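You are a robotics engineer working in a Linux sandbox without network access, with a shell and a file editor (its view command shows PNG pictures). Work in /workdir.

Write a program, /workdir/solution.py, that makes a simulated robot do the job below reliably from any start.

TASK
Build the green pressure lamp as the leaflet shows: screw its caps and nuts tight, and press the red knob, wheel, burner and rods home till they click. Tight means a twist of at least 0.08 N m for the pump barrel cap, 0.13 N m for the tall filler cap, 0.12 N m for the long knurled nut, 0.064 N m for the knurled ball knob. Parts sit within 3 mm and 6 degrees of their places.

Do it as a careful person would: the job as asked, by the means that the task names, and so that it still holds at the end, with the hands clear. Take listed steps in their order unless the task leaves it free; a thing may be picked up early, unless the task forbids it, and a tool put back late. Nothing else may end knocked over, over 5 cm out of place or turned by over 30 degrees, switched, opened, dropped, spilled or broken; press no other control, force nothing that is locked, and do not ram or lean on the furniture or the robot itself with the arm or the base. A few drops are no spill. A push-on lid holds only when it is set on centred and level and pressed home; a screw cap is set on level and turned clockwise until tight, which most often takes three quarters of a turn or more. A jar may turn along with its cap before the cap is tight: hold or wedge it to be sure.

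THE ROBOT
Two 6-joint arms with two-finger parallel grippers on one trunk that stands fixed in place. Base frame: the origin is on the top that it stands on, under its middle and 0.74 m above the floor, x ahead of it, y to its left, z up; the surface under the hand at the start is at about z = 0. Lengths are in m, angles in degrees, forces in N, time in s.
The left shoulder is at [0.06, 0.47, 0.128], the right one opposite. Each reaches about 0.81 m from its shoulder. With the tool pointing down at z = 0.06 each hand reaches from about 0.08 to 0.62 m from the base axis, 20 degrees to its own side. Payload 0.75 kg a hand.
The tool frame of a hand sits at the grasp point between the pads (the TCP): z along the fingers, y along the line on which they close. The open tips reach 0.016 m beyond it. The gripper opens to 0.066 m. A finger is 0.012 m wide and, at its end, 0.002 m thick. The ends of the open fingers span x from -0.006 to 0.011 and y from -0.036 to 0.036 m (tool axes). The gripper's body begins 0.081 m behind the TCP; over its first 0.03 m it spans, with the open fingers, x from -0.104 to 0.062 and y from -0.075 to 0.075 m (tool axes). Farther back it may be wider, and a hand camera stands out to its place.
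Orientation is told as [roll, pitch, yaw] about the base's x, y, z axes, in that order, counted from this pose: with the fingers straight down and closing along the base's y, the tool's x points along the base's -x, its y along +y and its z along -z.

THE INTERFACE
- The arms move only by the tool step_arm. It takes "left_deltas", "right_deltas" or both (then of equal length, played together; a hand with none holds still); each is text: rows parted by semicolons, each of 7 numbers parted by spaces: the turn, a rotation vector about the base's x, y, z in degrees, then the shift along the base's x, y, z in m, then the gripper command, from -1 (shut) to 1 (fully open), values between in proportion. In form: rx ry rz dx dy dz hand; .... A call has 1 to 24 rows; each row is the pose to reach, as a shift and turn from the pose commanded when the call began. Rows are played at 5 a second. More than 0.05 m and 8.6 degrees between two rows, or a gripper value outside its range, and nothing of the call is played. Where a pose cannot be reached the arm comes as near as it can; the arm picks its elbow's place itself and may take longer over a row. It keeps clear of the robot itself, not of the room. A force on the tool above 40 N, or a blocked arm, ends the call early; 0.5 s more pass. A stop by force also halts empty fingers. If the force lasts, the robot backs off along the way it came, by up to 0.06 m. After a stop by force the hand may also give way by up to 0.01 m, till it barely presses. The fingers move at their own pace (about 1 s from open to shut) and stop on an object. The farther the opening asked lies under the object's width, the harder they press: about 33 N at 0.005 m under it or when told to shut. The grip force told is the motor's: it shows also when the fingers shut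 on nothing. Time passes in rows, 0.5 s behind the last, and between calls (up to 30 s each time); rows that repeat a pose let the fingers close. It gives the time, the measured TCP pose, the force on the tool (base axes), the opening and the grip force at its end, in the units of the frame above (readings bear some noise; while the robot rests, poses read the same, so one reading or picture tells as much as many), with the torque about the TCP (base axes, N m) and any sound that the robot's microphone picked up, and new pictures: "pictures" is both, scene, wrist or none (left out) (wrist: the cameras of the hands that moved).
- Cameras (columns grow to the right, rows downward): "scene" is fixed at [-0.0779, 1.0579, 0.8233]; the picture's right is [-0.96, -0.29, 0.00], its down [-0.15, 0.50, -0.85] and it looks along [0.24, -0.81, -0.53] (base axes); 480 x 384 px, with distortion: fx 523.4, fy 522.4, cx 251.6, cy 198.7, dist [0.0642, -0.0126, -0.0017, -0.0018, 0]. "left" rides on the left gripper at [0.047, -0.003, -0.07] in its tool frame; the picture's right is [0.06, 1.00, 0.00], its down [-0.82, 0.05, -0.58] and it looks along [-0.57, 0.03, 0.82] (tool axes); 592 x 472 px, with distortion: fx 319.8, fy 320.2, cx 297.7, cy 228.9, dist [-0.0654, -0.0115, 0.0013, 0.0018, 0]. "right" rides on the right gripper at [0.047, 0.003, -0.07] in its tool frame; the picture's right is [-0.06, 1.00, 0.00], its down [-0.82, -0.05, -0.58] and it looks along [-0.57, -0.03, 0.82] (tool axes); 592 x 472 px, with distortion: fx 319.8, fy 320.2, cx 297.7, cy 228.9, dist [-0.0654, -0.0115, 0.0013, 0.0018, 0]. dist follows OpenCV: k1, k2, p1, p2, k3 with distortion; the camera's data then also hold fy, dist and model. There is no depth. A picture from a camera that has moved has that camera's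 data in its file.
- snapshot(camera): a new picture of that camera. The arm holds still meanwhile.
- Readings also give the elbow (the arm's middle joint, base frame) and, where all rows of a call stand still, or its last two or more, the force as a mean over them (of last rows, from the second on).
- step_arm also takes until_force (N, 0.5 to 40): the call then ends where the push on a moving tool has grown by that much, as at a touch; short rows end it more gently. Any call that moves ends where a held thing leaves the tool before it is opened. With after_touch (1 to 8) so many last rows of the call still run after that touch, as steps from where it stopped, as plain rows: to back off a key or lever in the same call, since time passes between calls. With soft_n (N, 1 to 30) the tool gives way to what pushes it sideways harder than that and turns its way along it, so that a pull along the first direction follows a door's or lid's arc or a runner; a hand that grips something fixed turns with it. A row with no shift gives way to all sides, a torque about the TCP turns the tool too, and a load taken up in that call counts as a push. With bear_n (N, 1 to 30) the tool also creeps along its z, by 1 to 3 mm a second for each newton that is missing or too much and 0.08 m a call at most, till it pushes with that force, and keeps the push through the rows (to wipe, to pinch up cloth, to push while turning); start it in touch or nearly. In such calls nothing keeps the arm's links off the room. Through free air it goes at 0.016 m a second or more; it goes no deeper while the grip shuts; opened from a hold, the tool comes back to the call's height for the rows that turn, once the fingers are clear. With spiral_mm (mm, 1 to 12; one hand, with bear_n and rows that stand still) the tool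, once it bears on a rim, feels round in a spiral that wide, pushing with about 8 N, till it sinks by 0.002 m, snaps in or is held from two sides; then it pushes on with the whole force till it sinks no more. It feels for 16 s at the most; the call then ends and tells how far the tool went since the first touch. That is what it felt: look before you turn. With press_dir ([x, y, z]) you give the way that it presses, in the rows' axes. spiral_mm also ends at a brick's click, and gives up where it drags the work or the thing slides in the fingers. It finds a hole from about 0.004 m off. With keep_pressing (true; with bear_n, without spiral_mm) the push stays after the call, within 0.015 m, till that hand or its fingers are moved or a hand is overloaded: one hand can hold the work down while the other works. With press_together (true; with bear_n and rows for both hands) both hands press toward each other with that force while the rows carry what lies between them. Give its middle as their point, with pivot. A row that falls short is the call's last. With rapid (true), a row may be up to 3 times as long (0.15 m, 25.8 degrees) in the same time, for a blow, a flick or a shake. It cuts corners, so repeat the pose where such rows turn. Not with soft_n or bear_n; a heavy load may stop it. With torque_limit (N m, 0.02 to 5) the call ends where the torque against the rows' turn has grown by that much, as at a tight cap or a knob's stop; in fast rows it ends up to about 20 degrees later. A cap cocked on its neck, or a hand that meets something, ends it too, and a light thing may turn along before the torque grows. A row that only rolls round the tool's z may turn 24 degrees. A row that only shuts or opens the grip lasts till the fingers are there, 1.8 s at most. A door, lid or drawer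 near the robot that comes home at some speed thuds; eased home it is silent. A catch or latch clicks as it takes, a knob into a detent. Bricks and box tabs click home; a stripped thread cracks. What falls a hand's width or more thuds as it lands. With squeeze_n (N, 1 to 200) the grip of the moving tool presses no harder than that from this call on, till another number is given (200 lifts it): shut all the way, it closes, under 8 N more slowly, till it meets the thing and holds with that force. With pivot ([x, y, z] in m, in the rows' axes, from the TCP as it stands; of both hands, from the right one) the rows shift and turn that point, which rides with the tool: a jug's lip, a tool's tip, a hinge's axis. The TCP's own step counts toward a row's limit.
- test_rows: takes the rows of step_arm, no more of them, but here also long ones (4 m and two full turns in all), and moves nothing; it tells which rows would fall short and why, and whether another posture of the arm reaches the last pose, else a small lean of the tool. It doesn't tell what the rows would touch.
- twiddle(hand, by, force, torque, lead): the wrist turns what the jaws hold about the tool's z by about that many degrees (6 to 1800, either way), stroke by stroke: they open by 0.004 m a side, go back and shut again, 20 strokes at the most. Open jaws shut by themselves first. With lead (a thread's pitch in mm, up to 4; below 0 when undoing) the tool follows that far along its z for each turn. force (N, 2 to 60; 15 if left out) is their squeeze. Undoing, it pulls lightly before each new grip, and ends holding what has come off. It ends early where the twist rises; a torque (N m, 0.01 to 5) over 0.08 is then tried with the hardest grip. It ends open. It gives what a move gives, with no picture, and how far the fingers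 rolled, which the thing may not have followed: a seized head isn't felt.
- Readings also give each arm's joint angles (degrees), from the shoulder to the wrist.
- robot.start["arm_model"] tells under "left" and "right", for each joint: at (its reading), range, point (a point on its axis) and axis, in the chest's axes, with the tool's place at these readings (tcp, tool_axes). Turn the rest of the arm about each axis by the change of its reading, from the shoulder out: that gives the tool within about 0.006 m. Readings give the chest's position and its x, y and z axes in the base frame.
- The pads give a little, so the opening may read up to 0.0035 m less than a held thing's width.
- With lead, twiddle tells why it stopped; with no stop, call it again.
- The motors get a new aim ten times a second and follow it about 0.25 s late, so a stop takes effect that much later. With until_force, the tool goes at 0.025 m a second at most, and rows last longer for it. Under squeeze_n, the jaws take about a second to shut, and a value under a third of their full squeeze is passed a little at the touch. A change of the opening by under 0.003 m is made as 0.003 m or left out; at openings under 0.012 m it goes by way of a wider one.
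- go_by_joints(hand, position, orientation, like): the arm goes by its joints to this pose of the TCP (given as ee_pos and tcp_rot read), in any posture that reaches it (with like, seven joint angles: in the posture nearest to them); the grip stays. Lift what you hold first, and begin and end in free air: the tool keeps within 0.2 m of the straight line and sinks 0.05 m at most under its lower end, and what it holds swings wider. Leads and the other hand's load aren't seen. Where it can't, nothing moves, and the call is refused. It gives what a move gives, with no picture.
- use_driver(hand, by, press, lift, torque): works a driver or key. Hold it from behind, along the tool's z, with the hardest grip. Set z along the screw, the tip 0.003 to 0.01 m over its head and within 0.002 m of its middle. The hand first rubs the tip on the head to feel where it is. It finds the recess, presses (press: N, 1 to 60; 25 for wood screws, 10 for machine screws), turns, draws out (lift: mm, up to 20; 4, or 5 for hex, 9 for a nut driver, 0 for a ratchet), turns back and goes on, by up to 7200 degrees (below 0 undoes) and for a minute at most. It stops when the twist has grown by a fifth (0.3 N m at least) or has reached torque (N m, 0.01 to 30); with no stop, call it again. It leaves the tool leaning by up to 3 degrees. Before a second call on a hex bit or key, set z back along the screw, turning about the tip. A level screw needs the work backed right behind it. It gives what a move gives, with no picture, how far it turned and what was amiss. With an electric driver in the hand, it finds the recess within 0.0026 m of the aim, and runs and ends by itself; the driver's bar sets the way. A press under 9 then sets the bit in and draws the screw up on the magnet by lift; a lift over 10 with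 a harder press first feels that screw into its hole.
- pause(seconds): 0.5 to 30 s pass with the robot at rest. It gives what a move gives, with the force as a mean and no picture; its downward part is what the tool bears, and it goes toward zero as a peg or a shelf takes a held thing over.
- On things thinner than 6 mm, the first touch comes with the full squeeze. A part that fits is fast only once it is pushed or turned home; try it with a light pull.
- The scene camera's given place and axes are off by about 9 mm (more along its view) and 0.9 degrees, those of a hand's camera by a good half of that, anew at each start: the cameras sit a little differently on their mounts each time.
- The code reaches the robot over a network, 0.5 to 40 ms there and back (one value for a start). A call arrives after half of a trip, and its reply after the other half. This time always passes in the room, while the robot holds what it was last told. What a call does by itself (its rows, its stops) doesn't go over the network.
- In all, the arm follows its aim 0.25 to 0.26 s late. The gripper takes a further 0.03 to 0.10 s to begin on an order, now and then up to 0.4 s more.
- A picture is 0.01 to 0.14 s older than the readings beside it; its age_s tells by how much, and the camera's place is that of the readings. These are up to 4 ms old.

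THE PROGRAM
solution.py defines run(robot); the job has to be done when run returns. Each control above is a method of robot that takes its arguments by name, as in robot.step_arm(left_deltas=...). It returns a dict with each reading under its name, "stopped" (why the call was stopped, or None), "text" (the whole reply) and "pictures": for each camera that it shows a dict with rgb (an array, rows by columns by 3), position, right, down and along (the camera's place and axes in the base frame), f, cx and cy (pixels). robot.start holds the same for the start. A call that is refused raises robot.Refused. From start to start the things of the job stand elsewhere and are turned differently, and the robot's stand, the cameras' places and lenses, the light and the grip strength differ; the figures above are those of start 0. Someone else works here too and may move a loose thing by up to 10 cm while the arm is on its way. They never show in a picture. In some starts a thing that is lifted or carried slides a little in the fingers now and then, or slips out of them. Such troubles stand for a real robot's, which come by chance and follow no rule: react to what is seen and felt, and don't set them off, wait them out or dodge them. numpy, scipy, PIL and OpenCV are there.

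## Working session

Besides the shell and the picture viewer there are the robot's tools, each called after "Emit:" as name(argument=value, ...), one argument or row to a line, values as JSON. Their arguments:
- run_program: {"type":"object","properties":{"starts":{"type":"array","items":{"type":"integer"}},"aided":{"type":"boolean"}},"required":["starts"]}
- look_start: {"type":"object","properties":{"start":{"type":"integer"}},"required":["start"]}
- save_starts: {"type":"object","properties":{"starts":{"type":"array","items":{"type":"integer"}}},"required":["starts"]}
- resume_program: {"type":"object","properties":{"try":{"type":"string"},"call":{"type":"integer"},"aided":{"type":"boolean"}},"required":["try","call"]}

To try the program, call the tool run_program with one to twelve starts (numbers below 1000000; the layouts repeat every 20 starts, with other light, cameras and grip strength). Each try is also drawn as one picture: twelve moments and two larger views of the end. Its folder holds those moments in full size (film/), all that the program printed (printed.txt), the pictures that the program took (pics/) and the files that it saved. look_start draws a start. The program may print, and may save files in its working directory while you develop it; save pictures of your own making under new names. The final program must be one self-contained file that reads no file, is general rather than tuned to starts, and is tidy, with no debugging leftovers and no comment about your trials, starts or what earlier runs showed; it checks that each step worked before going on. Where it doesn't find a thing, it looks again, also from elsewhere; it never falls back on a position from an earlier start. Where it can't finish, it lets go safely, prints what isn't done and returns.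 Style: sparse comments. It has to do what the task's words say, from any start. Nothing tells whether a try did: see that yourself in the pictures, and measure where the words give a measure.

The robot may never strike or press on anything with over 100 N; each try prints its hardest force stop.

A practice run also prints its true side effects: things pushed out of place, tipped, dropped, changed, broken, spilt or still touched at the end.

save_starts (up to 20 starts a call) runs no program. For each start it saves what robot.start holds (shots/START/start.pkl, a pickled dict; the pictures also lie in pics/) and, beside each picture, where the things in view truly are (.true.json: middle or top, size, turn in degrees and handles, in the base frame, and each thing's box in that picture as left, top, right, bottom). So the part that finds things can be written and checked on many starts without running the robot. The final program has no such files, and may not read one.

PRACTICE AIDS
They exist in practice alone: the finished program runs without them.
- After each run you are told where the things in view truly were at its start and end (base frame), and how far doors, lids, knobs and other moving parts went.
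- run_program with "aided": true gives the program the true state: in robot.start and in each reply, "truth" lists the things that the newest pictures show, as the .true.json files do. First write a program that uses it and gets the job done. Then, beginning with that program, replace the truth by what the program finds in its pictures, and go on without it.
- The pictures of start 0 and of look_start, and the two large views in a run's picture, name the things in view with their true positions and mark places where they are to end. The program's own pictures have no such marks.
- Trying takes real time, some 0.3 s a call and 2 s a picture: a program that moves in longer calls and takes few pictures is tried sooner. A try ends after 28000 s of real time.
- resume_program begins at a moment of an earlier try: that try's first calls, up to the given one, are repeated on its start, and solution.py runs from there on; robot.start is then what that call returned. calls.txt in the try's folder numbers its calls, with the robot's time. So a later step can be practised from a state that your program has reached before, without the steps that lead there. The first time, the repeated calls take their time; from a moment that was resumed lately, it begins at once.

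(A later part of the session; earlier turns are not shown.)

```bash
cd /workdir/dev; cat dbg.py off.py ed.py exp9.py; cat /tmp/tr.py /tmp/jl.py /tmp/seg
```

```text
# ---- development logging
import os, pickle, time, traceback, sys
np.set_printoptions(precision=2, suppress=True, linewidth=200)
START = int(os.getcwd().split('start')[-1]) if 'start' in os.getcwd() else -1
OUT, LOG = open('out.txt', 'w'), open('log.pkl', 'wb')
LIMIT = 1e9
class TimeUp(Exception): pass
class Rec:
    def __init__(s, robot):
        s.r, s.start, s.Refused, s.n, s.clock = robot, robot.start, robot.Refused, 0, 0
    def __getattr__(s, name):
        def f(**k):
            if s.clock > LIMIT: raise TimeUp()
            try: r = getattr(s.r, name)(**k)
            except s.Refused as e:
                say('REFUSED', name, e); pickle.dump((name, k, str(e)), LOG); raise
            s.n += 1; s.clock = r.get('clock', s.clock); s.truth = r.get('truth')
            pickle.dump((name, k, {**r, 'pictures': {c: {a: b for a, b in p.items() if a != 'rgb'} for c, p in (r.get('pictures') or {}).items()}}), LOG); LOG.flush()
            extra = [l for l in r.get('text', '').split('\n') if l and not l.startswith(('clock', 'left', 'right', 'chest'))]
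            if name != 'snapshot' and (extra or r.get('stopped')): say('   >>', name, r.get('stopped'), '|'.join(extra)[:400])
            return r
        return f
REC = None
def say(*a): print('%d/%.0f' % (REC.n, REC.clock) if REC else '', *a, file=OUT, flush=True)
KEY = {'pump cap': 'pump barrel cap', 'filler cap': 'tall filler cap', 'nut': 'long knurled nut', 'ball': 'knurled ball knob'}
NOW = None
def truly():
    return [(t['yaw'], t['centre'][2]) for t in getattr(REC, 'truth', None) or [] if t['name'] == KEY.get(NOW)] if REC and 'truth' in vars(REC) else ''
def pose(T): return '(%.1f %.1f %.1f|%.1f %.1f %.1f)' % (*T[:3, 3] / MM, *rotvec(T[:3, :3]) / DEG)
_fit = World.fit
def fit_logged(self, views, things, *a, **k):
    before = [t.T for t in things]; cam = views[0].arm.camera()
    q = _fit(self, views, things, *a, **k)
    say('  fit', ''.join(v.arm.side[0] + str(v.n) for v in views), [t.name for t in things] if len(things) < 4 else len(things), '%.2f' % q, self.count, 'cam %.1f' % (norm(gap(cam, views[0].T)[:3]) / MM),
        ' '.join('%s %.1f' % (t.name, norm(gap(t.T, b)[:3]) / MM) for t, b in zip(things, before) if norm(gap(t.T, b)[:3]) > .5 * MM))
    note(self, views, things, q)
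    return q
def note(self, views, things, q):
    for view in views: pickle.dump(('fit', view.n, dict(side=view.arm.side, T=view.arm.camera(), q=q, hand={a.side: (a.T, a.opening) for a in self.arms}, fitted=[t.name for t in things], things={n: t.T for n, t in self.things.items()})), LOG)
_track = track
def track(views, part, *a):
    r = _track(views, part, *a); note(views[0].arm.world, views, [part], r); return r
World.fit = fit_logged
_snap = World.snap
def snap_logged(self, arm):
    view = _snap(self, arm); view.n = REC.n; return view
World.snap = snap_logged
def wrap_run(f):
    def run(robot):
        global REC
        REC = Rec(robot); t0 = time.time()
        pickle.dump(('start', None, {**robot.start, 'pictures': {c: {a: b for a, b in p.items() if a != 'rgb'} for c, p in robot.start['pictures'].items()}}), LOG)
        try: f(REC)
        except Exception: say(traceback.format_exc())
        say('END wall %.0f cpu %.0f' % (time.time() - t0, time.process_time())); LOG.flush()
    return run
def report(world):
    import json, glob
    NAMES={'leather-cupped plunger':'plunger','fuel strainer':'strainer','perforated collar':'collar','burner plate':'plate','brass heat baffle':'baffle','straight generator':'generator','clean glass globe':'globe','frame top ring':'ring','green enamel hood':'hood','pump barrel cap':'pump cap','red pump knob':'knob','tall filler cap':'filler cap','black valve handwheel':'wheel','long knurled nut':'nut','twin-mantle burner':'burner'}
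    tr = {NAMES.get(t['name']): np.array(t['centre']) for f in glob.glob(f'/workdir/shots/{START%20}/pics/*.true.json') for t in json.load(open(f))['things']}
    org = np.r_[tr['plate'][:2] - [.11, .175], 0]
    say('SURVEY', ' '.join('%s:%s' % (n, 'MISSING' if n not in world.things else '%.0f' % (norm(apply(world.things[n].T, (world.things[n].cloud.max(0) + world.things[n].cloud.min(0)) / 2) - tr[n] + org) / MM) if n in tr else pose(world.things[n].T)) for n in ZONES))

import io, glob
class _P(pickle.Pickler):
    def persistent_id(s, o):
        if isinstance(o, Rec): return 'robot'
        if isinstance(o, type) and globals().get(o.__name__) is o and o.__module__ == Rec.__module__: return o.__name__
class _U(pickle.Unpickler):
    def persistent_load(s, k): return REC if k == 'robot' else globals()[k]
def checkpoint(world, tag):
    data = dict(P=world.P, members=[m.side if isinstance(m, Arm) else m.name for m in world.members],
                arms={a.side: {k: v for k, v in vars(a).items() if k not in ('world', 'other', 'fingers', 'held', 'body', 'forearm', 'view')} for a in world.arms},
                things={n: (t.local, None if t.parent is None else t.parent.name, t.slot, t.firm) for n, t in world.kit.items()}, known=list(world.things))
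    pickle.dump(data, open('ck_%.1f.pkl' % REC.clock, 'wb')); say('CHECKPOINT', tag)
def restore(robot):
    f = sorted(glob.glob('/workdir/runs/*_start%d/ck_%.1f.pkl' % (START, robot.start['clock'])))[-1]
    d = pickle.load(open(f, 'rb')); world = World.__new__(World)
    world.robot, world.P, world.sounds = robot, d['P'], []
    world.troubles, world.last_seen, world.fixed, world.setbacks = (Trouble, robot.Refused, ValueError), {}, set(), 0
    world.board = Thing('board', SHAPES['board'])
    world.kit = {name: Thing(name, SHAPES[name.rstrip(' 1234')]) for name in ('tank', *PARTS)}
    for n, (local, parent, slot, firm) in d['things'].items():
        t = world.kit[n]; t.local, t.parent, t.slot, t.firm = local, world.kit.get(parent, world.board if parent == 'board' else None), slot, firm
    world.things = {n: world.kit.get(n, world.board) for n in d['known']}
    world.arms = [Arm.__new__(Arm), Arm.__new__(Arm)]; world.left, world.right = world.arms
    for a, side, o in zip(world.arms, ('left', 'right'), world.arms[::-1]):
        vars(a).update(d['arms'][side]); a.world, a.other, a.held = world, o, None
        a.fingers = [Thing('finger', FINGERS[k], frame(k * Y * a.opening / 2), parent=a) for k in (-1, 1)]
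        a.body, a.forearm = Thing('hand', HAND, parent=a), Thing('forearm', FOREARM)
    for a in world.arms: world.snap(a)
    world.members = [getattr(world, n) if n in ('left', 'right') else world.kit[n] for n in d['members']]
    say('RESTORED', f); return world
def begin(robot):
    if robot.start['clock'] > 1: return restore(robot)
    world = World(robot); survey(world); report(world); checkpoint(world, 'survey'); return world
STEP = {s.name: s for s in STEPS}
def do(world, names):
    global NOW
    for n in names:
        NOW = n; say('STEP', n); t0 = REC.clock
        ok = build_in(world, STEP[n])
        say('RESULT', n, ok, '%.0fs' % (REC.clock - t0), pose(world.things[n].local) if n in world.things else 'lost', world.sounds)
        if not any(a.held for a in world.arms): checkpoint(world, n)
        if not ok: return False
    return True
ALL = [s.name for s in STEPS]
import pickle,json,sys,os,time,glob
sys.path.insert(0,'/workdir/dev')
import build
say=truly=lambda *a:None
def pose(T): return '(%.1f %.1f %.1f|%.1f %.1f %.1f)' % (*T[:3, 3] / MM, *rotvec(T[:3, :3]) / DEG)
exec(build.source())
from sheet import sheet
if os.path.exists('/tmp/a.png'): os.remove('/tmp/a.png')
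np.set_printoptions(precision=2,suppress=True,linewidth=200)
class Fake:
    class Refused(Exception): pass
    def __init__(s,start): s.start=start;s.now=start
    def step_arm(s,**k): return s.now
    def snapshot(s,camera): return s.now
def draw(view,E,k=1,crop=None,col=(255,0,255),gam=.8):
    im=(255*(view.rgb[:,:,::-1].clip(0,255)/255)**gam).astype(np.uint8)
    im=cv2.resize(im,None,fx=k,fy=k,interpolation=cv2.INTER_CUBIC)
    if E is not None:
        u,v=view.pixels(E.uv)
        for a,b in zip((u+.5)*k-.5,(v+.5)*k-.5): cv2.circle(im,(int(a*16),int(b*16)),int(11 if k<3 else 18),col,-1,cv2.LINE_AA,4)
    if crop is not None:
        c=np.array(view.pixels(view.project(np.array([crop[0]]))))[:,0]*k; h=crop[1]
        im=cv2.getRectSubPix(im,(2*h,2*h),(float(c[0]),float(c[1])))
    return im[::-1,::-1]
NAMES={'leather-cupped plunger':'plunger','fuel strainer':'strainer','perforated collar':'collar','burner plate':'plate','brass heat baffle':'baffle','straight generator':'generator','clean glass globe':'globe','frame top ring':'ring','green enamel hood':'hood','pump barrel cap':'pump cap','red pump knob':'knob','tall filler cap':'filler cap','black valve handwheel':'wheel','long knurled nut':'nut','twin-mantle burner':'burner','frame rod':'rod'}
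def truth_of(st):
    o={}
    for f in glob.glob(f'/workdir/shots/{st%20}/pics/*.true.json'):
        j=json.load(open(f))
        for t in (j if isinstance(j,list) else j.get('things',j.get('truth'))): o[NAMES.get(t['name'],t['name'])]=t
    return o
def origin(tr): return np.array([tr['plate']['centre'][0]-.110,tr['plate']['centre'][1]-.175,0])
def load_log(run):
    d=glob.glob(f'/workdir/runs/{run}')[0];f=open(d+'/log.pkl','rb');L=[]
    try:
        while 1: L.append(pickle.load(f))
    except (EOFError,pickle.UnpicklingError): pass
    calls={};fits={};n=0
    for a,b,c in L:
        if a=='start': calls[0]=('start',{},c)
        elif a=='fit': fits.setdefault(b,[]).append(c)
        elif a!='note' and not isinstance(c,str): n+=1;calls[n]=(a,b,c)
    return d,calls,fits
def pic(d,calls,n,cam=None):
    P=calls[n][2]['pictures'];cam=cam or list(P)[0]
    k=sum(cam in calls[i][2]['pictures'] for i in range(n))
    F=sorted(glob.glob(f'{d}/pics/*_{cam}.png'),key=lambda f:int(os.path.basename(f).split('_')[0]))
    return {**P[cam],'rgb':cv2.imread(F[k])[:,:,::-1]}
def logged_view(d,calls,fits,n,k=-1):
    f=fits[n][k];v=View(pic(d,calls,n),f['T'],(4.78,.235,-.415));v.n=n;v.side=f['side']
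    v.things={m:Thing(m,SHAPES[m.rstrip(' 1234')],T) for m,T in f['things'].items()}
    v.fingers=[Thing('finger',FINGERS[s],T@frame(s*Y*o/2)) for T,o in f['hand'].values() for s in(-1,1)]
    v.scene=[*v.things.values(),*v.fingers];v.fitted=f['fitted'];return v
def show(items,cols=3,k=1,crop=None,only=None,plain=False):
    ims=[];lab=[]
    for run,ns in items:
        d,calls,fits=load_log(run)
        for n in ns:
            if n in fits:
                v=logged_view(d,calls,fits,n);th=[t for t in v.scene if only is None or t.name in only]
                c=None if crop is None else ((apply(v.things[crop[0]].T,np.array(crop[1])*MM) if isinstance(crop[0],str) else np.array(crop[1])*MM),crop[2])
                if plain: ims.append(draw(v,None,k,c));lab.append(n)
                ims.append(draw(v,Edges(v,th,v.scene,4),k,c))
            else: ims.append(pic(d,calls,n)['rgb'][::-1,::-1,::-1])
            lab.append(f'{run[-3:]} {n}')
    sheet(ims,cols,labels=lab)
class Replay:
    class Refused(Exception): pass
    def __init__(s,run):
        s.d,s.calls,s.fits=load_log(run);s.n=0;s.start=s.calls[0][2]
    def next_view(s,w):
        while s.n+1 in s.calls:
            a,k,r=s.calls[s.n+1]
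            if a=='snapshot':
                v=w.snap(w.left if k['camera']=='left' else w.right);v.n=s.n;return v
            w.call('step_arm')
    def step_arm(s,**k): s.n+=1;return s.calls[s.n][2]
    def snapshot(s,camera): s.n+=1;return {'pictures':{camera:pic(s.d,s.calls,s.n)}}
def joint_log(run,side,n0,n1):
    d,calls,fits=load_log(run)
    rb=Fake(calls[0][2]);w=World(rb);a=getattr(w,side);cmd=None;D=[]
    for n in range(1,n1+1):
        name,k,r=calls[n]
        if name=='snapshot': continue
        if name=='go_by_joints' and k['hand']==side: cmd=shifted(read_pose(k['position'],k['orientation']),-a.shoulder)
        elif k.get(side+'_deltas') and cmd is not None:
            R=np.array(k[side+'_deltas'].split(';')[-1].split(),float);cmd=nudge(cmd,np.r_[R[3:6],R[:3]*DEG])
        else: continue
        a.read(r)
        if cmd is not None and n>=n0:
            T,J=jacobian(a.q);D.append(np.r_[n,(angles(cmd)-a.q)/DEG,J.T@np.r_[a.force,a.moment],a.force,a.reading[2,3]*1e3,a.q/DEG,r[side+'_grip_force']])
    return np.array(D)
def snaps(run,a,b,side=None):
    d,calls,fits=load_log(run)
    return [n for n in calls if a<=n<=b and calls[n][0]=='snapshot' and (side is None or calls[n][1]['camera'][0]==side)]
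def sub(f,a,b,n=1):
    s=open(f).read(); assert s.count(a)>=1,(f,a); open(f,'w').write(s.replace(a,b) if n==0 else s.replace(a,b,n))
def between(f,a,b,new):
    s=open(f).read(); i=s.index(a); j=s.index(b,i) if b else len(s); open(f,'w').write(s[:i]+new+s[j:])
TRIES = 6
LIMIT = 2700
def run(robot):
    world = begin(robot)
    do(world, ALL)
    for a in world.arms: park(a)
run = wrap_run(run)
import sys
sys.path.insert(0,'/workdir/dev')
from off import *
run,a,b,*keys=sys.argv[1:]
d,calls,fits=load_log(run)
last={}
for n in range(int(a),int(b)+1):
    for x in calls[n][2].get('truth') or []:
        if any(k in x['name'] for k in keys) and calls[n][0]=='snapshot':
            s=(x['centre'],x.get('yaw'),x.get('tilt'))
            if last.get(x['name'])!=s: print(n,x['name'],*s)
            last[x['name']]=s
import sys
sys.path.insert(0,'/workdir/dev')
import os
keep=open('/tmp/a.png','rb').read() if os.path.exists('/tmp/a.png') else None
from off import *
if keep: open('/tmp/a.png','wb').write(keep)
run,side,a,b=sys.argv[1:5]
d,calls,fits=load_log(run)
for n in range(int(a),int(b)+1):
    name,k,r=calls[n]
    if name=='snapshot' : continue
    rows=k.get(side+'_deltas')
    if name=='step_arm' and rows is None: continue
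    last=np.array(rows.split(';')[-1].split(),float) if rows else None
    print(n,'%.1f'%r['clock'],name[:4],len(rows.split(';')) if rows else '', None if last is None else '%s %s %.2f'%(last[:3].round(1),(last[3:6]*1000).round(1),last[6]),'->',(np.array(r[side+'_ee_pos'])*1000).round(1),np.array(r[side+'_joint angles'])[[0,1,3,4,5,6]],np.array(r[side+'_force']),'op %.1f'%(r[side+'_opening']*1000),(r['stopped'] or '')[:30])
#!/bin/bash
awk -v a="STEP $2\$" '$0~a{f=1;next} /STEP /{f=0} f' /workdir/runs/${R:-013}_start$1/out.txt
```

```bash
cd /workdir/dev; cat exp10.py; cd /workdir/runs; ls -d 016_*; grep -h "crack" */out.txt | head -3; for s in 016_*; do echo $s; awk '/STEP /{n=$3" "$4} /  hold /{h[n]=h[n] " | " $3 " c" $5 " l" $7 " a" $11} /   stroke/{c[n]++} /     turn/{for(i=1;i<=NF;i++) if($i=="twist" && $(i+1)>m[n]) m[n]=$(i+1)} END{for(k in c) print "   ",k,c[k],"max",m[k],substr(h[k],1,90)}' $s/out.txt; done
```

```text
TRIES = 6
LIMIT = 3000
STEP['ball'].squeeze = (5, 7, 9, 12)[START % 4]
def poptest(world):
    step = STEP['ball']; part = world.things['ball']; world.sounds.clear()
    say('POPTEST', [(t['name'], t['centre'], t['yaw'], t['tilt']) for t in REC.truth or []])
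    arm, grasp, angle = get_hold(world, step)
    for sq in (8, 12, 17, 24, 200):
        relax(arm); close(arm, step.grip, part, sq); s = Stroke(arm); s.to(angle / 2 - 8 * DEG, 4 * DEG)
        for k in range(8): s.to(s.angle + 2 * DEG)
        r = world.call('pause', seconds=1.0); say('PAUSE sq', sq, 'twist %.3f' % s.twist(), world.sounds)
        relax(arm); arm.grip(step.grip.loose)
        observe(arm, part, spread([0.2, 0.2, 0.8], [0.3, 0.3, 0]), spread([1, 1, 2], [1, 1, 0]), 2); say('TANK', pose(world.things['tank'].T))
        if any('pop' in x for x in world.sounds): break
        s.to(0, 22 * DEG); steer(arm, shifted(part.T @ grasp, -1 * MM * Z), AXLE, 3)
    withdraw(arm)
def run(robot):
    world = begin(robot)
    if do(world, ALL) and START % 4 < 2: poptest(world)
    for a in world.arms: park(a)
run = wrap_run(run)
016_start55
016_start56
016_start57
016_start58
016_start59
016_start60
016_start61
016_start62
016_start63
016_start64
016_start66
016_start69
016_start55
    pump cap 7 max 0.22  | left c14.0 l16 a30 | right c2.0 l0 a180
    filler cap 11 max 0.29  | left c2.5 l0 a180 | right c5.8 l4 a180 | left c3.4 l4 a165 | right c5.9 l0 a180
016_start56
    pump cap 8 max 0.26  | left c14.1 l16 a30 | right c2.2 l0 a150
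    nut  10 max 0.26  | left c6.9 l8 a90 | right c2.6 l0 a180
    ball  56 max 0.30  | left c14.1 l36 a30 | right c9.1 l20 a75 | left c13.4 l40 a30 | right c9.7 l20 a90 | lef
    filler cap 9 max 0.29  | left c2.5 l0 a180 | right c6.1 l4 a150
016_start57
    pump cap 8 max 0.29  | left c13.5 l16 a30 | right c2.3 l0 a150
    nut  18 max 0.23  | left c8.2 l8 a120 | right c4.8 l0 a105
    filler cap 7 max 0.28  | left c2.5 l0 a180 | right c5.5 l4 a150
016_start58
    pump cap 7 max 0.19  | left c13.0 l16 a30 | right c2.3 l0 a180
    nut  10 max 0.21  | left c4.8 l4 a180 | right c3.0 l0 a180
    ball  52 max 0.19  | left c11.5 l36 a30 | right c8.5 l20 a60 | left c12.4 l32 a30 | right c9.5 l20 a60 | lef
    filler cap 7 max 0.32  | left c2.3 l0 a180 | right c6.0 l4 a150
016_start59
    pump cap 6 max 0.36  | left c12.9 l16 a30 | right c2.2 l0 a180
    nut  9 max 0.26  | left c5.9 l4 a180 | right c2.6 l0 a180
    ball  41 max 0.23  | left c11.6 l36 a30 | right c8.4 l20 a60 | left c13.0 l32 a30 | right c9.5 l20 a60 | lef
    filler cap 7 max 0.24  | left c2.2 l0 a180 | right c6.9 l4 a150
016_start60
    pump cap 7 max 0.20  | left c13.2 l16 a30 | right c2.1 l0 a180
    nut  11 max 0.25  | left c5.3 l4 a180 | right c2.6 l0 a180 | left c6.2 l4 a180 | right c3.3 l0 a180 | left 
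    ball  55 max 0.25  | left c11.8 l36 a30 | right c8.1 l20 a60 | left c12.7 l32 a30 | right c9.7 l20 a60
    filler cap 7 max 0.23  | left c2.2 l0 a180 | right c6.9 l8 a60
016_start61
    pump cap 7 max 0.20  | left c20.9 l20 a30 | right c2.2 l0 a180
    nut  11 max 0.23  | left c8.1 l12 a60 | right c3.6 l4 a180
    ball  101 max 0.24  | left c12.6 l40 a30 | right c9.6 l24 a60 | left c13.8 l40 a30 | right c10.5 l24 a60 | le
    filler cap 7 max 0.25  | left c3.5 l0 a180 | right c9.3 l12 a45
016_start62
    pump cap 6 max 0.27  | left c20.5 l20 a30 | right c2.5 l0 a180
    nut  12 max 0.26  | left c8.2 l12 a60 | right c4.4 l4 a150
    filler cap 8 max 0.24  | left c3.0 l0 a180 | right c8.9 l12 a45
016_start63
    pump cap 8 max 0.17  | left c12.0 l12 a60 | right c2.4 l0 a150
    nut  11 max 0.21  | left c6.1 l4 a180 | right c2.4 l0 a180
    filler cap 12 max 0.30  | left c2.4 l0 a180 | right c5.4 l4 a180
016_start64
    pump cap 6 max 0.29  | left cinf l0 a0 | right c1.7 l0 a180
    nut  10 max 0.31  | left c11.9 l28 a30 | right c1.8 l0 a180 | left c12.3 l24 a30 | right c2.8 l0 a180
    ball  55 max 0.35  | left cinf l0 a0 | right c7.0 l16 a60 | left cinf l0 a0 | right c8.1 l16 a60
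    filler cap 9 max 0.27  | left c7.7 l12 a60 | right c3.8 l4 a150
016_start66
    pump cap 6 max 0.33  | left c20.3 l20 a30 | right c2.3 l0 a180
    nut  11 max 0.24  | left c7.7 l12 a60 | right c3.5 l4 a180
    ball  42 max 0.21  | left c12.4 l40 a30 | right c9.6 l24 a60 | left c13.7 l40 a30 | right c10.3 l24 a60
    filler cap 7 max 0.30  | left c3.2 l0 a180 | right c9.0 l12 a45
016_start69
    pump cap 8 max 0.18  | left c12.0 l12 a45 | right c2.5 l0 a150
    nut  11 max 0.21  | left c5.8 l4 a180 | right c3.6 l0 a180
    ball  68 max 0.25  | left c11.6 l36 a30 | right c8.9 l24 a60 | left c12.3 l32 a60 | right c10.2 l28 a60 | le
    filler cap 7 max 0.24  | left c2.4 l0 a180 | right c5.8 l4 a150
```

```bash
cd /workdir/runs; grep -n -i "pop\|POPTEST" 016_*/out.txt | cut -c1-170 | grep -v "press\|RESULT" | head -30; echo; for s in 016_*; do if grep -q "POP" $s/out.txt; then echo $s; awk '/POP/{f=1} f' $s/out.txt | grep "press\|POP\|heard\|TROUB" | cut -c1-150 | tail -8; fi; done
```

```text
016_start55/out.txt:1386:    if do(world, ALL) and START % 4 < 2: poptest(world)
016_start55/out.txt:1397:    thing.local, thing.parent = self.things.pop(thing.name).T, None
016_start56/out.txt:4713:2178/2124    >> step_arm None head pan, tilt: [-4.8, 56.3]|heard: pop
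016_start56/out.txt:5658:2621/2568 POPTEST [('leather-cupped plunger', [0.291, -0.087, 0.073], -128.0, 0), ('fuel strainer', [0.317, 0.027, 0.088], 174.0, 0), ('perforate
016_start58/out.txt:3187:2226/2122    >> step_arm None heard: pop
016_start59/out.txt:3247:2205/2056    >> step_arm None heard: pop
016_start60/out.txt:4102:2908/2780 POPTEST [('leather-cupped plunger', [0.279, -0.081, 0.073], 152.0, 0), ('fuel strainer', [0.333, 0.022, 0.088], 101.0, 0), ('perforated
016_start61/out.txt:2970:2060/1968    >> step_arm None heard: pop
016_start61/out.txt:4340:3008/2743 POPTEST [('leather-cupped plunger', [0.338, -0.086, 0.073], 53.0, 0), ('fuel strainer', [0.383, 0.02, 0.088], 13.0, 0), ('perforated co
016_start64/out.txt:3615:2558/2526 POPTEST [('leather-cupped plunger', [0.345, -0.138, 0.073], -131.0, 0), ('fuel strainer', [0.365, -0.024, 0.088], 72.0, 0), ('perforate
016_start69/out.txt:3089:2168/2162    >> step_arm stopped in row 5 (right hand): the torque grew by the amount asked; the commanded pose is now the measured one heard: po
016_start69/out.txt:3907:2755/2732 POPTEST [('leather-cupped plunger', [0.305, -0.082, 0.073], -166.0, 0), ('fuel strainer', [0.318, 0.032, 0.088], 164.0, 0), ('perforate

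016_start56
2621/2568 POPTEST [('leather-cupped plunger', [0.291, -0.087, 0.073], -128.0, 0), ('fuel strainer', [0.317, 0.027, 0.088], 174.0, 0), ('perforated col
016_start60
2908/2780 POPTEST [('leather-cupped plunger', [0.279, -0.081, 0.073], 152.0, 0), ('fuel strainer', [0.333, 0.022, 0.088], 101.0, 0), ('perforated coll
016_start61
3008/2743 POPTEST [('leather-cupped plunger', [0.338, -0.086, 0.073], 53.0, 0), ('fuel strainer', [0.383, 0.02, 0.088], 13.0, 0), ('perforated collar'
016_start64
2558/2526 POPTEST [('leather-cupped plunger', [0.345, -0.138, 0.073], -131.0, 0), ('fuel strainer', [0.365, -0.024, 0.088], 72.0, 0), ('perforated col
016_start69
2755/2732 POPTEST [('leather-cupped plunger', [0.305, -0.082, 0.073], -166.0, 0), ('fuel strainer', [0.318, 0.032, 0.088], 164.0, 0), ('perforated col
```

```bash
cd /workdir/runs; R=016 /tmp/seg 57 "nut" | grep "turn\|stroke\|gripped" | tail -75 | cut -c1-150 | awk 'NR%1==0' | sed 's/  */ /g' | head -75
```

```text
1062/1052 turn True 105.0 104.4 [-36.4 3.43 153.33] [-0.7 1.3 -0.9] twist -0.02 lag 0.41 op 18.8 [(145.0, 0.145)]
1066/1054 stroke False borne 0.00 (-26.1 -0.5 117.6|0.4 -1.8 -44.8) tank (-7.2 1.0 12.3|-0.1 0.1 -5.9)
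1067/1056 turn True 0.0 0.2 [-35.47 3.15 162.04] [-0.5 -2. -1.7] twist 0.00 lag -0.89 op 26.9 [(145.0, 0.144)]
1072/1061 gripped opening 19.9 [-1.5 -6. -2.4]
1073/1063 turn True 105.0 104.2 [-35.45 2.61 153.35] [-1.3 -4.3 -3.8] twist 0.02 lag 0.69 op 20.0 [(41.0, 0.145)]
1077/1064 stroke False borne 0.01 (-25.9 -0.5 116.8|0.3 -1.8 -44.8) tank (-7.5 0.5 12.3|-0.1 0.1 -6.0)
1078/1067 turn True 0.0 0.1 [-35.12 1.03 160.97] [-0.6 -1.5 -0.5] twist -0.04 lag -0.93 op 26.0 [(46.0, 0.144)]
1083/1072 gripped opening 19.7 [-1.2 -6.4 -2.1]
1084/1074 turn True 105.0 104.7 [-35.86 3.02 151.67] [-1.3 -3. -2.6] twist -0.00 lag 0.25 op 18.8 [(-73.0, 0.144)]
1088/1076 stroke False borne 0.00 (-26.3 -0.4 116.7|0.5 -1.8 -44.8) tank (-7.0 0.0 12.3|-0.1 0.1 -6.4)
1089/1078 turn True 0.0 0.7 [-35.37 3.2 159.07] [2. 7.4 2.4] twist -0.10 lag -1.05 op 26.7 [(-73.0, 0.144)]
1094/1082 gripped opening 19.0 [-2.2 -7. -4.4]
1095/1085 turn True 105.0 104.3 [-36.14 2.35 150.62] [-1.6 -4.3 -4.4] twist -0.05 lag 0.46 op 18.8 [(-169.0, 0.145)]
1099/1086 stroke False borne 0.00 (-26.3 -0.4 116.5|0.4 -1.9 -44.8) tank (-7.1 0.5 12.3|-0.1 0.1 -6.5)
1100/1088 turn True 0.0 0.2 [-35.05 3.08 158.62] [4.2 7.7 3.3] twist -0.01 lag -0.96 op 26.9 [(-168.0, 0.143)]
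1105/1094 gripped opening 19.7 [-2.3 -9. -4.2]
1106/1096 turn True 105.0 104.5 [-35.03 3.78 151.34] [-0.9 -3.6 -3.2] twist -0.04 lag 0.45 op 19.9 [(90.0, 0.144)]
1110/1097 stroke False borne 0.00 (-26.5 -0.3 116.0|0.6 -1.9 -44.8) tank (-6.5 0.4 12.3|-0.1 0.1 -6.2)
1111/1100 turn True 0.0 0.6 [-34.43 3.29 159.98] [2.9 5.4 2.7] twist -0.02 lag -1.15 op 27.0 [(90.0, 0.143)]
1116/1105 gripped opening 19.0 [-0.9 -5.9 -2. ]
1117/1108 turn True 64.0 63.4 [-35.99 2.13 150.35] [-2. -4.7 -3.4] twist 0.00 lag 0.51 op 19.0 [(19.0, 0.144)]
1118/1111 turn True 105.0 104.6 [-36.01 3.92 150.23] [-2.8 -5.5 -5.6] twist 0.01 lag 0.33 op 18.8 [(-25.0, 0.144)]
1122/1113 stroke False borne 0.00 (-26.1 -0.5 115.8|0.5 -2.0 -44.8) tank (-7.5 0.9 12.3|-0.1 0.1 -7.2)
1123/1115 turn True 0.0 0.6 [-34.99 3.82 157.5 ] [3.8 8.2 2.9] twist -0.02 lag -1.03 op 26.9 [(-26.0, 0.143)]
1128/1120 gripped opening 18.8 [2.6 2.4 0. ]
1129/1124 turn True 64.0 63.7 [-36.18 3.53 152.9 ] [ 0.5 -1.3 0.7] twist -0.01 lag 0.16 op 18.8 [(-84.0, 0.143)]
1130/1127 turn True 105.0 104.4 [-35.77 4.24 152.8 ] [-4. -9. -5.4] twist 0.02 lag 0.48 op 18.6 [(-124.0, 0.143)]
1134/1129 stroke False borne 0.01 (-26.1 -0.6 115.5|0.4 -2.0 -44.8) tank (-7.5 1.1 12.3|-0.1 0.1 -7.3)
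1135/1131 turn True 0.0 0.4 [-34.66 4.98 159.93] [4.7 7.9 3.2] twist -0.03 lag -1.09 op 26.6 [(-124.0, 0.142)]
1140/1136 gripped opening 19.9 [-0.9 -5.6 -2.7]
1141/1143 turn True 64.0 63.2 [-36.01 3.45 148.67] [-2.7 -6.9 -9.8] twist 0.07 lag 0.67 op 18.6 [(-171.0, 0.144)]
1142/1144 turn True 65.5 64.6 [-36.25 3.04 148.98] [ -3.5 -8.9 -11.1] twist 0.07 lag 0.68 op 18.8 [(-172.0, 0.144)]
1143/1145 turn True 67.0 66.4 [-35.57 4.65 148.66] [ 2.8 2.7 -5. ] twist 0.01 lag 0.42 op 18.6 [(-174.0, 0.144)]
1144/1146 turn True 68.5 67.8 [-35.6 4.7 148.53] [ 1.6 0.6 -3.5] twist 0.14 lag 0.55 op 18.6 [(-175.0, 0.144)]
1145/1146 turn True 70.0 69.1 [-35.61 4.69 148.53] [ 0.8 0.7 -5.6] twist 0.13 lag 0.71 op 18.6 [(-176.0, 0.144)]
1146/1147 turn True 71.5 70.5 [-35.62 4.73 148.54] [ 1.4 0.3 -5.2] twist 0.12 lag 0.86 op 18.6 [(-177.0, 0.144)]
1147/1148 turn True 73.0 72.0 [-35.61 4.71 148.53] [ 1.3 1.3 -5. ] twist 0.14 lag 0.81 op 18.6 [(-178.0, 0.144)]
1148/1148 turn True 74.5 73.6 [-35.6 4.78 148.55] [ 1.7 1.5 -5.2] twist 0.09 lag 0.75 op 18.8 [(-179.0, 0.144)]
1149/1149 turn True 76.0 75.4 [-35.61 4.79 148.55] [ 1.3 0.7 -4.5] twist 0.16 lag 0.45 op 18.8 [(179.0, 0.144)]
1150/1150 turn True 77.5 76.7 [-35.62 4.8 148.55] [ 1.9 1.4 -4.7] twist 0.13 lag 0.66 op 18.8 [(178.0, 0.144)]
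1151/1151 turn True 79.0 78.0 [-35.62 4.91 148.55] [ 0.2 -1.9 -7.5] twist 0.12 lag 0.86 op 18.8 [(177.0, 0.144)]
1152/1152 turn True 80.5 79.7 [-35.61 4.92 148.55] [ 1.5 0.2 -4.8] twist 0.13 lag 0.61 op 18.8 [(176.0, 0.144)]
1156/1153 stroke False borne 0.15 (-26.2 -0.4 115.2|0.8 -1.9 -44.8) tank (-4.9 0.5 12.3|-0.1 0.1 -17.6)
1157/1155 turn True 0.0 0.5 [-33.18 4.11 156.94] [4.6 7.7 3.9] twist -0.06 lag -1.35 op 27.0 [(177.0, 0.142)]
1162/1160 gripped opening 20.0 [-3.8 -8. -3.2]
1163/1161 turn True 1.5 0.9 [-30.61 6.49 151.91] [-3.9 -8.6 -2.3] twist 0.03 lag 0.01 op 20.0 [(176.0, 0.142)]
1164/1162 turn True 3.0 1.7 [-30.75 6.61 151.92] [-1.6 -5. -0.2] twist 0.10 lag 0.72 op 20.0 [(176.0, 0.142)]
1165/1163 turn True 4.5 4.0 [-30.88 6.69 151.9 ] [0.1 2. 2. ] twist 0.03 lag -0.04 op 19.7 [(174.0, 0.142)]
1166/1164 turn True 6.0 5.5 [-31.01 6.62 151.92] [-1.1 -3.7 -0.6] twist -0.05 lag -0.08 op 19.7 [(174.0, 0.142)]
1167/1164 turn True 7.5 6.7 [-31.14 6.65 151.82] [-3.4 -5.6 -0.3] twist -0.01 lag 0.22 op 19.6 [(174.0, 0.142)]
1168/1165 turn True 9.0 8.6 [-31.02 6.71 151.8 ] [-3.2 -7.5 -2.8] twist 0.01 lag -0.21 op 19.5 [(174.0, 0.142)]
1169/1167 turn False 29.1 29.1 [-31.43 7.62 152.32] [0.1 1. 1.2] twist -0.24 lag 0.00 op 18.6 [(169.0, 0.142)]
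1170/1168 turn True 30.6 28.8 [-31.41 7.63 152.33] [-0.4 -1.4 0.6] twist 0.01 lag 1.77 op 18.6 [(169.0, 0.142)]
1171/1169 turn True 32.1 30.0 [-31.43 7.78 152.31] [2.9 6.1 6.7] twist 0.15 lag 2.06 op 18.6 [(168.0, 0.142)]
1172/1170 turn True 33.6 31.8 [-31.48 7.9 152.19] [3.9 9.1 9.1] twist 0.14 lag 1.80 op 18.6 [(167.0, 0.142)]
1173/1170 turn True 35.1 33.1 [-31.78 7.53 152.43] [-2.6 -5.3 -0.2] twist 0.18 lag 2.00 op 18.6 [(167.0, 0.142)]
1174/1171 turn True 36.6 34.8 [-31.35 7.8 152.27] [2.9 5.3 4.3] twist 0.17 lag 1.78 op 18.6 [(165.0, 0.142)]
1175/1172 turn True 38.1 36.0 [-31.66 7.51 152.51] [-2. -6.3 -0.8] twist 0.14 lag 2.07 op 18.6 [(165.0, 0.142)]
1176/1173 turn True 39.6 37.8 [-31.16 7.94 152.28] [4. 6.3 3.7] twist 0.13 lag 1.72 op 18.6 [(163.0, 0.142)]
1177/1173 turn True 41.1 39.1 [-31.23 7.86 152.38] [-0.6 -3.6 0.8] twist 0.14 lag 1.96 op 18.6 [(162.0, 0.142)]
1178/1174 turn True 42.6 40.7 [-31.29 7.83 152.39] [ 2.1 3.1 -0.2] twist 0.15 lag 1.82 op 18.6 [(161.0, 0.142)]
1179/1175 turn True 44.1 42.1 [-31.38 7.84 152.39] [-1.7 -4.1 0.5] twist 0.22 lag 2.01 op 18.6 [(159.0, 0.142)]
1183/1177 stroke False borne 0.19 (-26.1 1.2 115.0|2.0 -0.4 -44.8) tank (-5.0 -0.5 12.3|-0.0 0.1 -20.0)
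1184/1178 turn True 0.0 -2.6 [-31.29 8.41 155.15] [-0.3 -1.1 -3.6] twist -0.04 lag 0.51 op 26.6 [(160.0, 0.142)]
1189/1183 gripped opening 19.5 [ 2.4 2.9 -0.6]
1190/1184 turn True 1.5 0.6 [-28.98 9.12 144.51] [ 3.1 3.1 -0.1] twist 0.18 lag 2.11 op 19.5 [(160.0, 0.142)]
1191/1185 turn True 3.0 2.1 [-27.81 8.21 144.99] [-0.2 -1.9 -2. ] twist 0.11 lag 2.13 op 19.5 [(158.0, 0.143)]
1192/1185 turn True 4.5 3.6 [-27.75 7.77 145.48] [-0.8 -6.3 -5. ] twist 0.16 lag 2.14 op 19.5 [(157.0, 0.143)]
1193/1186 turn True 6.0 5.7 [-27.41 9.29 145.47] [2.8 4.7 0.6] twist 0.03 lag 1.53 op 19.5 [(154.0, 0.143)]
1194/1187 turn True 7.5 6.4 [-27.32 9.18 145.56] [2.8 2.2 1.1] twist 0.17 lag 2.35 op 19.5 [(153.0, 0.143)]
1195/1188 turn True 9.0 7.9 [-27. 9.08 145.65] [ 2.7 0.6 -0.7] twist 0.17 lag 2.34 op 19.5 [(152.0, 0.143)]
1196/1188 turn True 10.5 9.6 [-26.83 9.13 145.62] [ 2.4 0.9 -0.3] twist 0.19 lag 2.14 op 19.5 [(150.0, 0.143)]
1197/1189 turn True 12.0 11.0 [-26.74 9.13 145.72] [ 3.2 0. -1.9] twist 0.20 lag 2.24 op 19.5 [(149.0, 0.144)]
1198/1190 turn True 13.5 12.3 [-26.63 9.18 145.83] [3.1 0.6 0.1] twist 0.23 lag 2.44 op 19.5 [(148.0, 0.144)]
1202/1192 stroke True borne 0.21 (-26.3 1.2 114.1|1.9 -0.3 -44.8) tank (-3.5 -1.0 12.3|-0.0 0.1 -19.4)
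```

```bash
cd /workdir/runs; R=016 /tmp/seg 59 "pump cap" | grep "turn\|stroke\|gripped" | cut -c1-150 | sed 's/  */ /g' | tail -22;  R=016 /tmp/seg 59 "filler cap" | grep "turn\|stroke\|gripped" | cut -c1-150 | sed 's/  */ /g' | tail -28; R=016 /tmp/seg 59 "burner" | grep "press\|heard" | cut -c1-150 | sed 's/  */ /g'
```

```text
183/187 gripped opening 28.0 [1.5 4.3 3.8]
184/190 turn True 180.0 179.0 [ 5.59 -58.2 92.43] [-0.6 -0.9 0.1] twist 0.00 lag 1.00 op 27.9 [(131.0, 0.09)]
188/192 stroke False borne 0.00 (0.1 -57.6 70.5|0.1 -1.7 -47.4) tank (3.4 0.2 12.2|0.0 0.1 2.0)
189/194 turn True 0.0 -0.4 [ 6.48 -59.74 92.79] [-2.2 -2.7 -1.9] twist -0.08 lag -0.55 op 32.9 [(131.0, 0.089)]
192/197 gripped opening 27.9 [ 0.9 1.3 -1.1]
193/200 turn True 180.0 179.5 [ 5.22 -56.47 90.71] [ 2.3 3.3 -0.3] twist -0.03 lag 0.63 op 27.9 [(-50.0, 0.089)]
197/202 stroke False borne 0.00 (0.1 -57.5 69.9|0.4 -1.5 -47.4) tank (3.1 2.3 12.2|0.0 0.1 1.9)
198/204 turn True 0.0 -0.0 [ 6.22 -57.67 91.16] [-0.5 -0.8 -0.9] twist -0.06 lag -0.43 op 32.9 [(-51.0, 0.089)]
203/208 gripped opening 27.9 [-0.5 0.9 -0.3]
204/212 turn True 180.0 179.6 [ 5.24 -54.54 91.59] [-0.6 0. 0. ] twist -0.04 lag 0.43 op 27.8 [(129.0, 0.088)]
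208/214 stroke False borne 0.00 (0.0 -57.4 69.1|0.5 -1.2 -47.3) tank (3.1 4.4 12.2|0.0 0.1 2.0)
209/216 turn True 0.0 0.4 [ 5.64 -55.44 92.43] [-1.7 -3. -1.6] twist -0.06 lag -0.79 op 32.8 [(128.0, 0.088)]
214/220 gripped opening 27.8 [ 0.1 -1. -0.1]
215/224 turn True 64.0 63.5 [ 4.49 -54.06 87.98] [-0.3 -1.3 -0.1] twist -0.06 lag 0.48 op 27.8 [(64.0, 0.088)]
216/228 turn True 128.0 127.5 [ 4.45 -53.55 88.06] [-0.8 -1.1 -0.6] twist -0.03 lag 0.47 op 27.7 [(-1.0, 0.087)]
217/232 turn False 170.2 170.2 [ 3.75 -52.76 87.95] [-2.3 -3.4 0.2] twist -0.19 lag 0.08 op 27.7 [(-43.0, 0.087)]
218/233 turn True 171.7 170.3 [ 3.75 -52.85 87.95] [-1.8 -2.4 0.7] twist 0.05 lag 1.48 op 27.7 [(-43.0, 0.087)]
219/234 turn True 173.2 171.7 [ 3.04 -52.63 88.03] [-2. -2.5 -0.8] twist 0.09 lag 1.64 op 27.7 [(-45.0, 0.087)]
220/234 turn True 174.7 173.0 [ 2.66 -52.66 88.12] [-1.8 -4.2 -0.9] twist 0.11 lag 1.81 op 27.7 [(-46.0, 0.087)]
221/235 turn True 176.2 174.9 [ 2.39 -52.39 88.03] [1. 1. 0.5] twist 0.11 lag 1.38 op 27.7 [(-48.0, 0.087)]
222/236 turn True 177.7 175.0 [ 2.31 -52.47 87.94] [-1.6 -1.4 0.5] twist 0.36 lag 2.78 op 27.7 [(-48.0, 0.087)]
226/238 stroke True borne 0.23 (0.0 -57.4 68.3|0.7 -1.1 -47.3) tank (3.2 5.2 12.2|0.0 0.1 -1.5)
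496/481 turn True 180.0 179.1 [ 6.41 61.11 97.64] [-3.1 4.8 0. ] twist -0.01 lag 0.94 op 28.6 [(-89.0, 0.096)]
500/483 stroke False borne 0.00 (-0.8 58.2 72.3|0.1 -0.3 0.7) tank (2.8 3.3 12.2|0.0 0.1 -3.1)
501/486 turn True 0.0 -0.4 [ 6.58 59.5 97.38] [ 2.5 -3.7 0.9] twist -0.04 lag -0.57 op 34.6 [(-89.0, 0.095)]
506/490 gripped opening 28.6 [ 0. -0.6 0.7]
507/493 turn True 180.0 179.3 [ 6.24 61.38 98.08] [-1.6 5.5 -1. ] twist 0.02 lag 0.76 op 28.6 [(92.0, 0.096)]
511/495 stroke False borne 0.01 (-0.6 58.2 71.7|0.1 -0.8 0.7) tank (3.2 4.8 12.2|0.0 0.1 -3.8)
512/498 turn True 0.0 -0.4 [ 7.63 60.48 98.69] [ 2.8 -2.7 1.2] twist -0.07 lag -0.34 op 34.9 [(100.0, 0.094)]
517/502 gripped opening 29.6 [ 0.1 -2.1 1. ]
518/505 turn True 180.0 179.3 [ 6.8 62.77 94.47] [-1.9 2.4 -0.5] twist -0.02 lag 0.67 op 29.5 [(-81.0, 0.095)]
522/507 stroke False borne 0.00 (-0.6 58.1 70.9|-0.1 -0.8 0.7) tank (3.3 4.8 12.2|0.0 0.1 -3.9)
523/509 turn True 0.0 -0.2 [ 7.06 61.56 94.34] [ 1. -0.9 -0.4] twist -0.07 lag -0.62 op 34.5 [(-81.0, 0.094)]
528/514 gripped opening 29.4 [ 2.3 -4.1 5.2]
529/517 turn True 180.0 179.4 [ 6.78 62.27 94.01] [-3.4 4.1 -0.8] twist -0.00 lag 0.70 op 29.0 [(97.0, 0.094)]
533/519 stroke False borne 0.00 (-0.4 58.1 70.3|-0.1 -1.2 0.7) tank (3.3 4.7 12.2|0.0 0.1 -3.3)
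534/522 turn True 0.0 -0.1 [ 7.3 61.42 93.18] [ 2.5 -6.6 1.6] twist -0.05 lag -0.58 op 35.0 [(97.0, 0.093)]
539/525 gripped opening 29.0 [-1.6 3. -0.3]
540/529 turn True 64.0 63.6 [ 6.11 63.93 93.27] [ 1.7 -0.5 0. ] twist -0.02 lag 0.54 op 28.9 [(32.0, 0.093)]
541/533 turn True 128.0 127.5 [ 6.96 63.43 93.34] [-0.4 -1.2 -0.6] twist -0.02 lag 0.61 op 28.8 [(-33.0, 0.092)]
542/536 turn True 180.0 179.7 [ 6.36 62.2 94.14] [-1.9 3.5 -0.7] twist -0.03 lag 0.48 op 28.8 [(-85.0, 0.093)]
546/539 stroke False borne 0.00 (0.1 58.4 70.0|0.6 -1.6 0.9) tank (3.0 4.3 12.2|0.0 0.1 -3.3)
547/541 turn True 0.0 0.2 [ 5.75 61.46 93.57] [-2.7 2.9 -2.2] twist -0.07 lag -0.60 op 34.8 [(-86.0, 0.092)]
552/545 gripped opening 29.0 [ 1. -1.1 0.4]
553/547 turn False 14.2 14.2 [ 6.6 61.29 94.39] [ 0.5 -0.6 0.9] twist -0.17 lag -0.09 op 28.9 [(-101.0, 0.092)]
554/548 turn True 15.7 14.1 [ 6.59 61.29 94.3 ] [ 0. -0.7 0.4] twist 0.03 lag 1.47 op 28.9 [(-101.0, 0.092)]
555/549 turn True 17.2 15.2 [ 6.68 61.3 94.29] [ 0. -0.4 0.2] twist 0.19 lag 1.86 op 28.9 [(-102.0, 0.092)]
556/549 turn True 18.7 16.9 [ 7.05 61.31 94.01] [ 0.1 -1.7 -0.4] twist 0.22 lag 1.71 op 28.9 [(-103.0, 0.092)]
557/550 turn True 20.2 18.4 [ 7.54 61.53 94.01] [ 1.1 -0.7 -0.5] twist 0.24 lag 1.68 op 28.9 [(-105.0, 0.092)]
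561/552 stroke True borne 0.23 (0.3 58.5 69.3|1.3 -0.2 1.1) tank (2.6 3.8 12.2|0.0 0.1 -3.9)
1111/1071 press 6 [-0.16 0. -0.18] [ 1.6 3.3 14.6] [-0.09 0.49 0.65 -0.17 0.71 -0.29] []
1112/1072 press 9 [-0.44 -0.53 -0.48] [ 1.3 2.8 14.8] [-0.02 0.79 0.97 -0.52 0.83 -0.2 ] []
1113/1072 press 12 [-0.85 -1.1 -0.69] [ 2.8 7.5 20.8] [ 0.06 1.13 1.19 -1.03 1.19 0.28] []
1114/1073 >> step_arm None heard: snap
1114/1073 press 15 [-1.8 -1.92 -1.3 ] [ 2.5 7.1 19.1] [-0.15 1.51 1.33 -0.83 1.56 -0.21] ['heard: snap']
1119/1077 RESULT burner True 75s (0.0 0.5 113.7|0.1 -0.0 -0.2) ['heard: snap']
```

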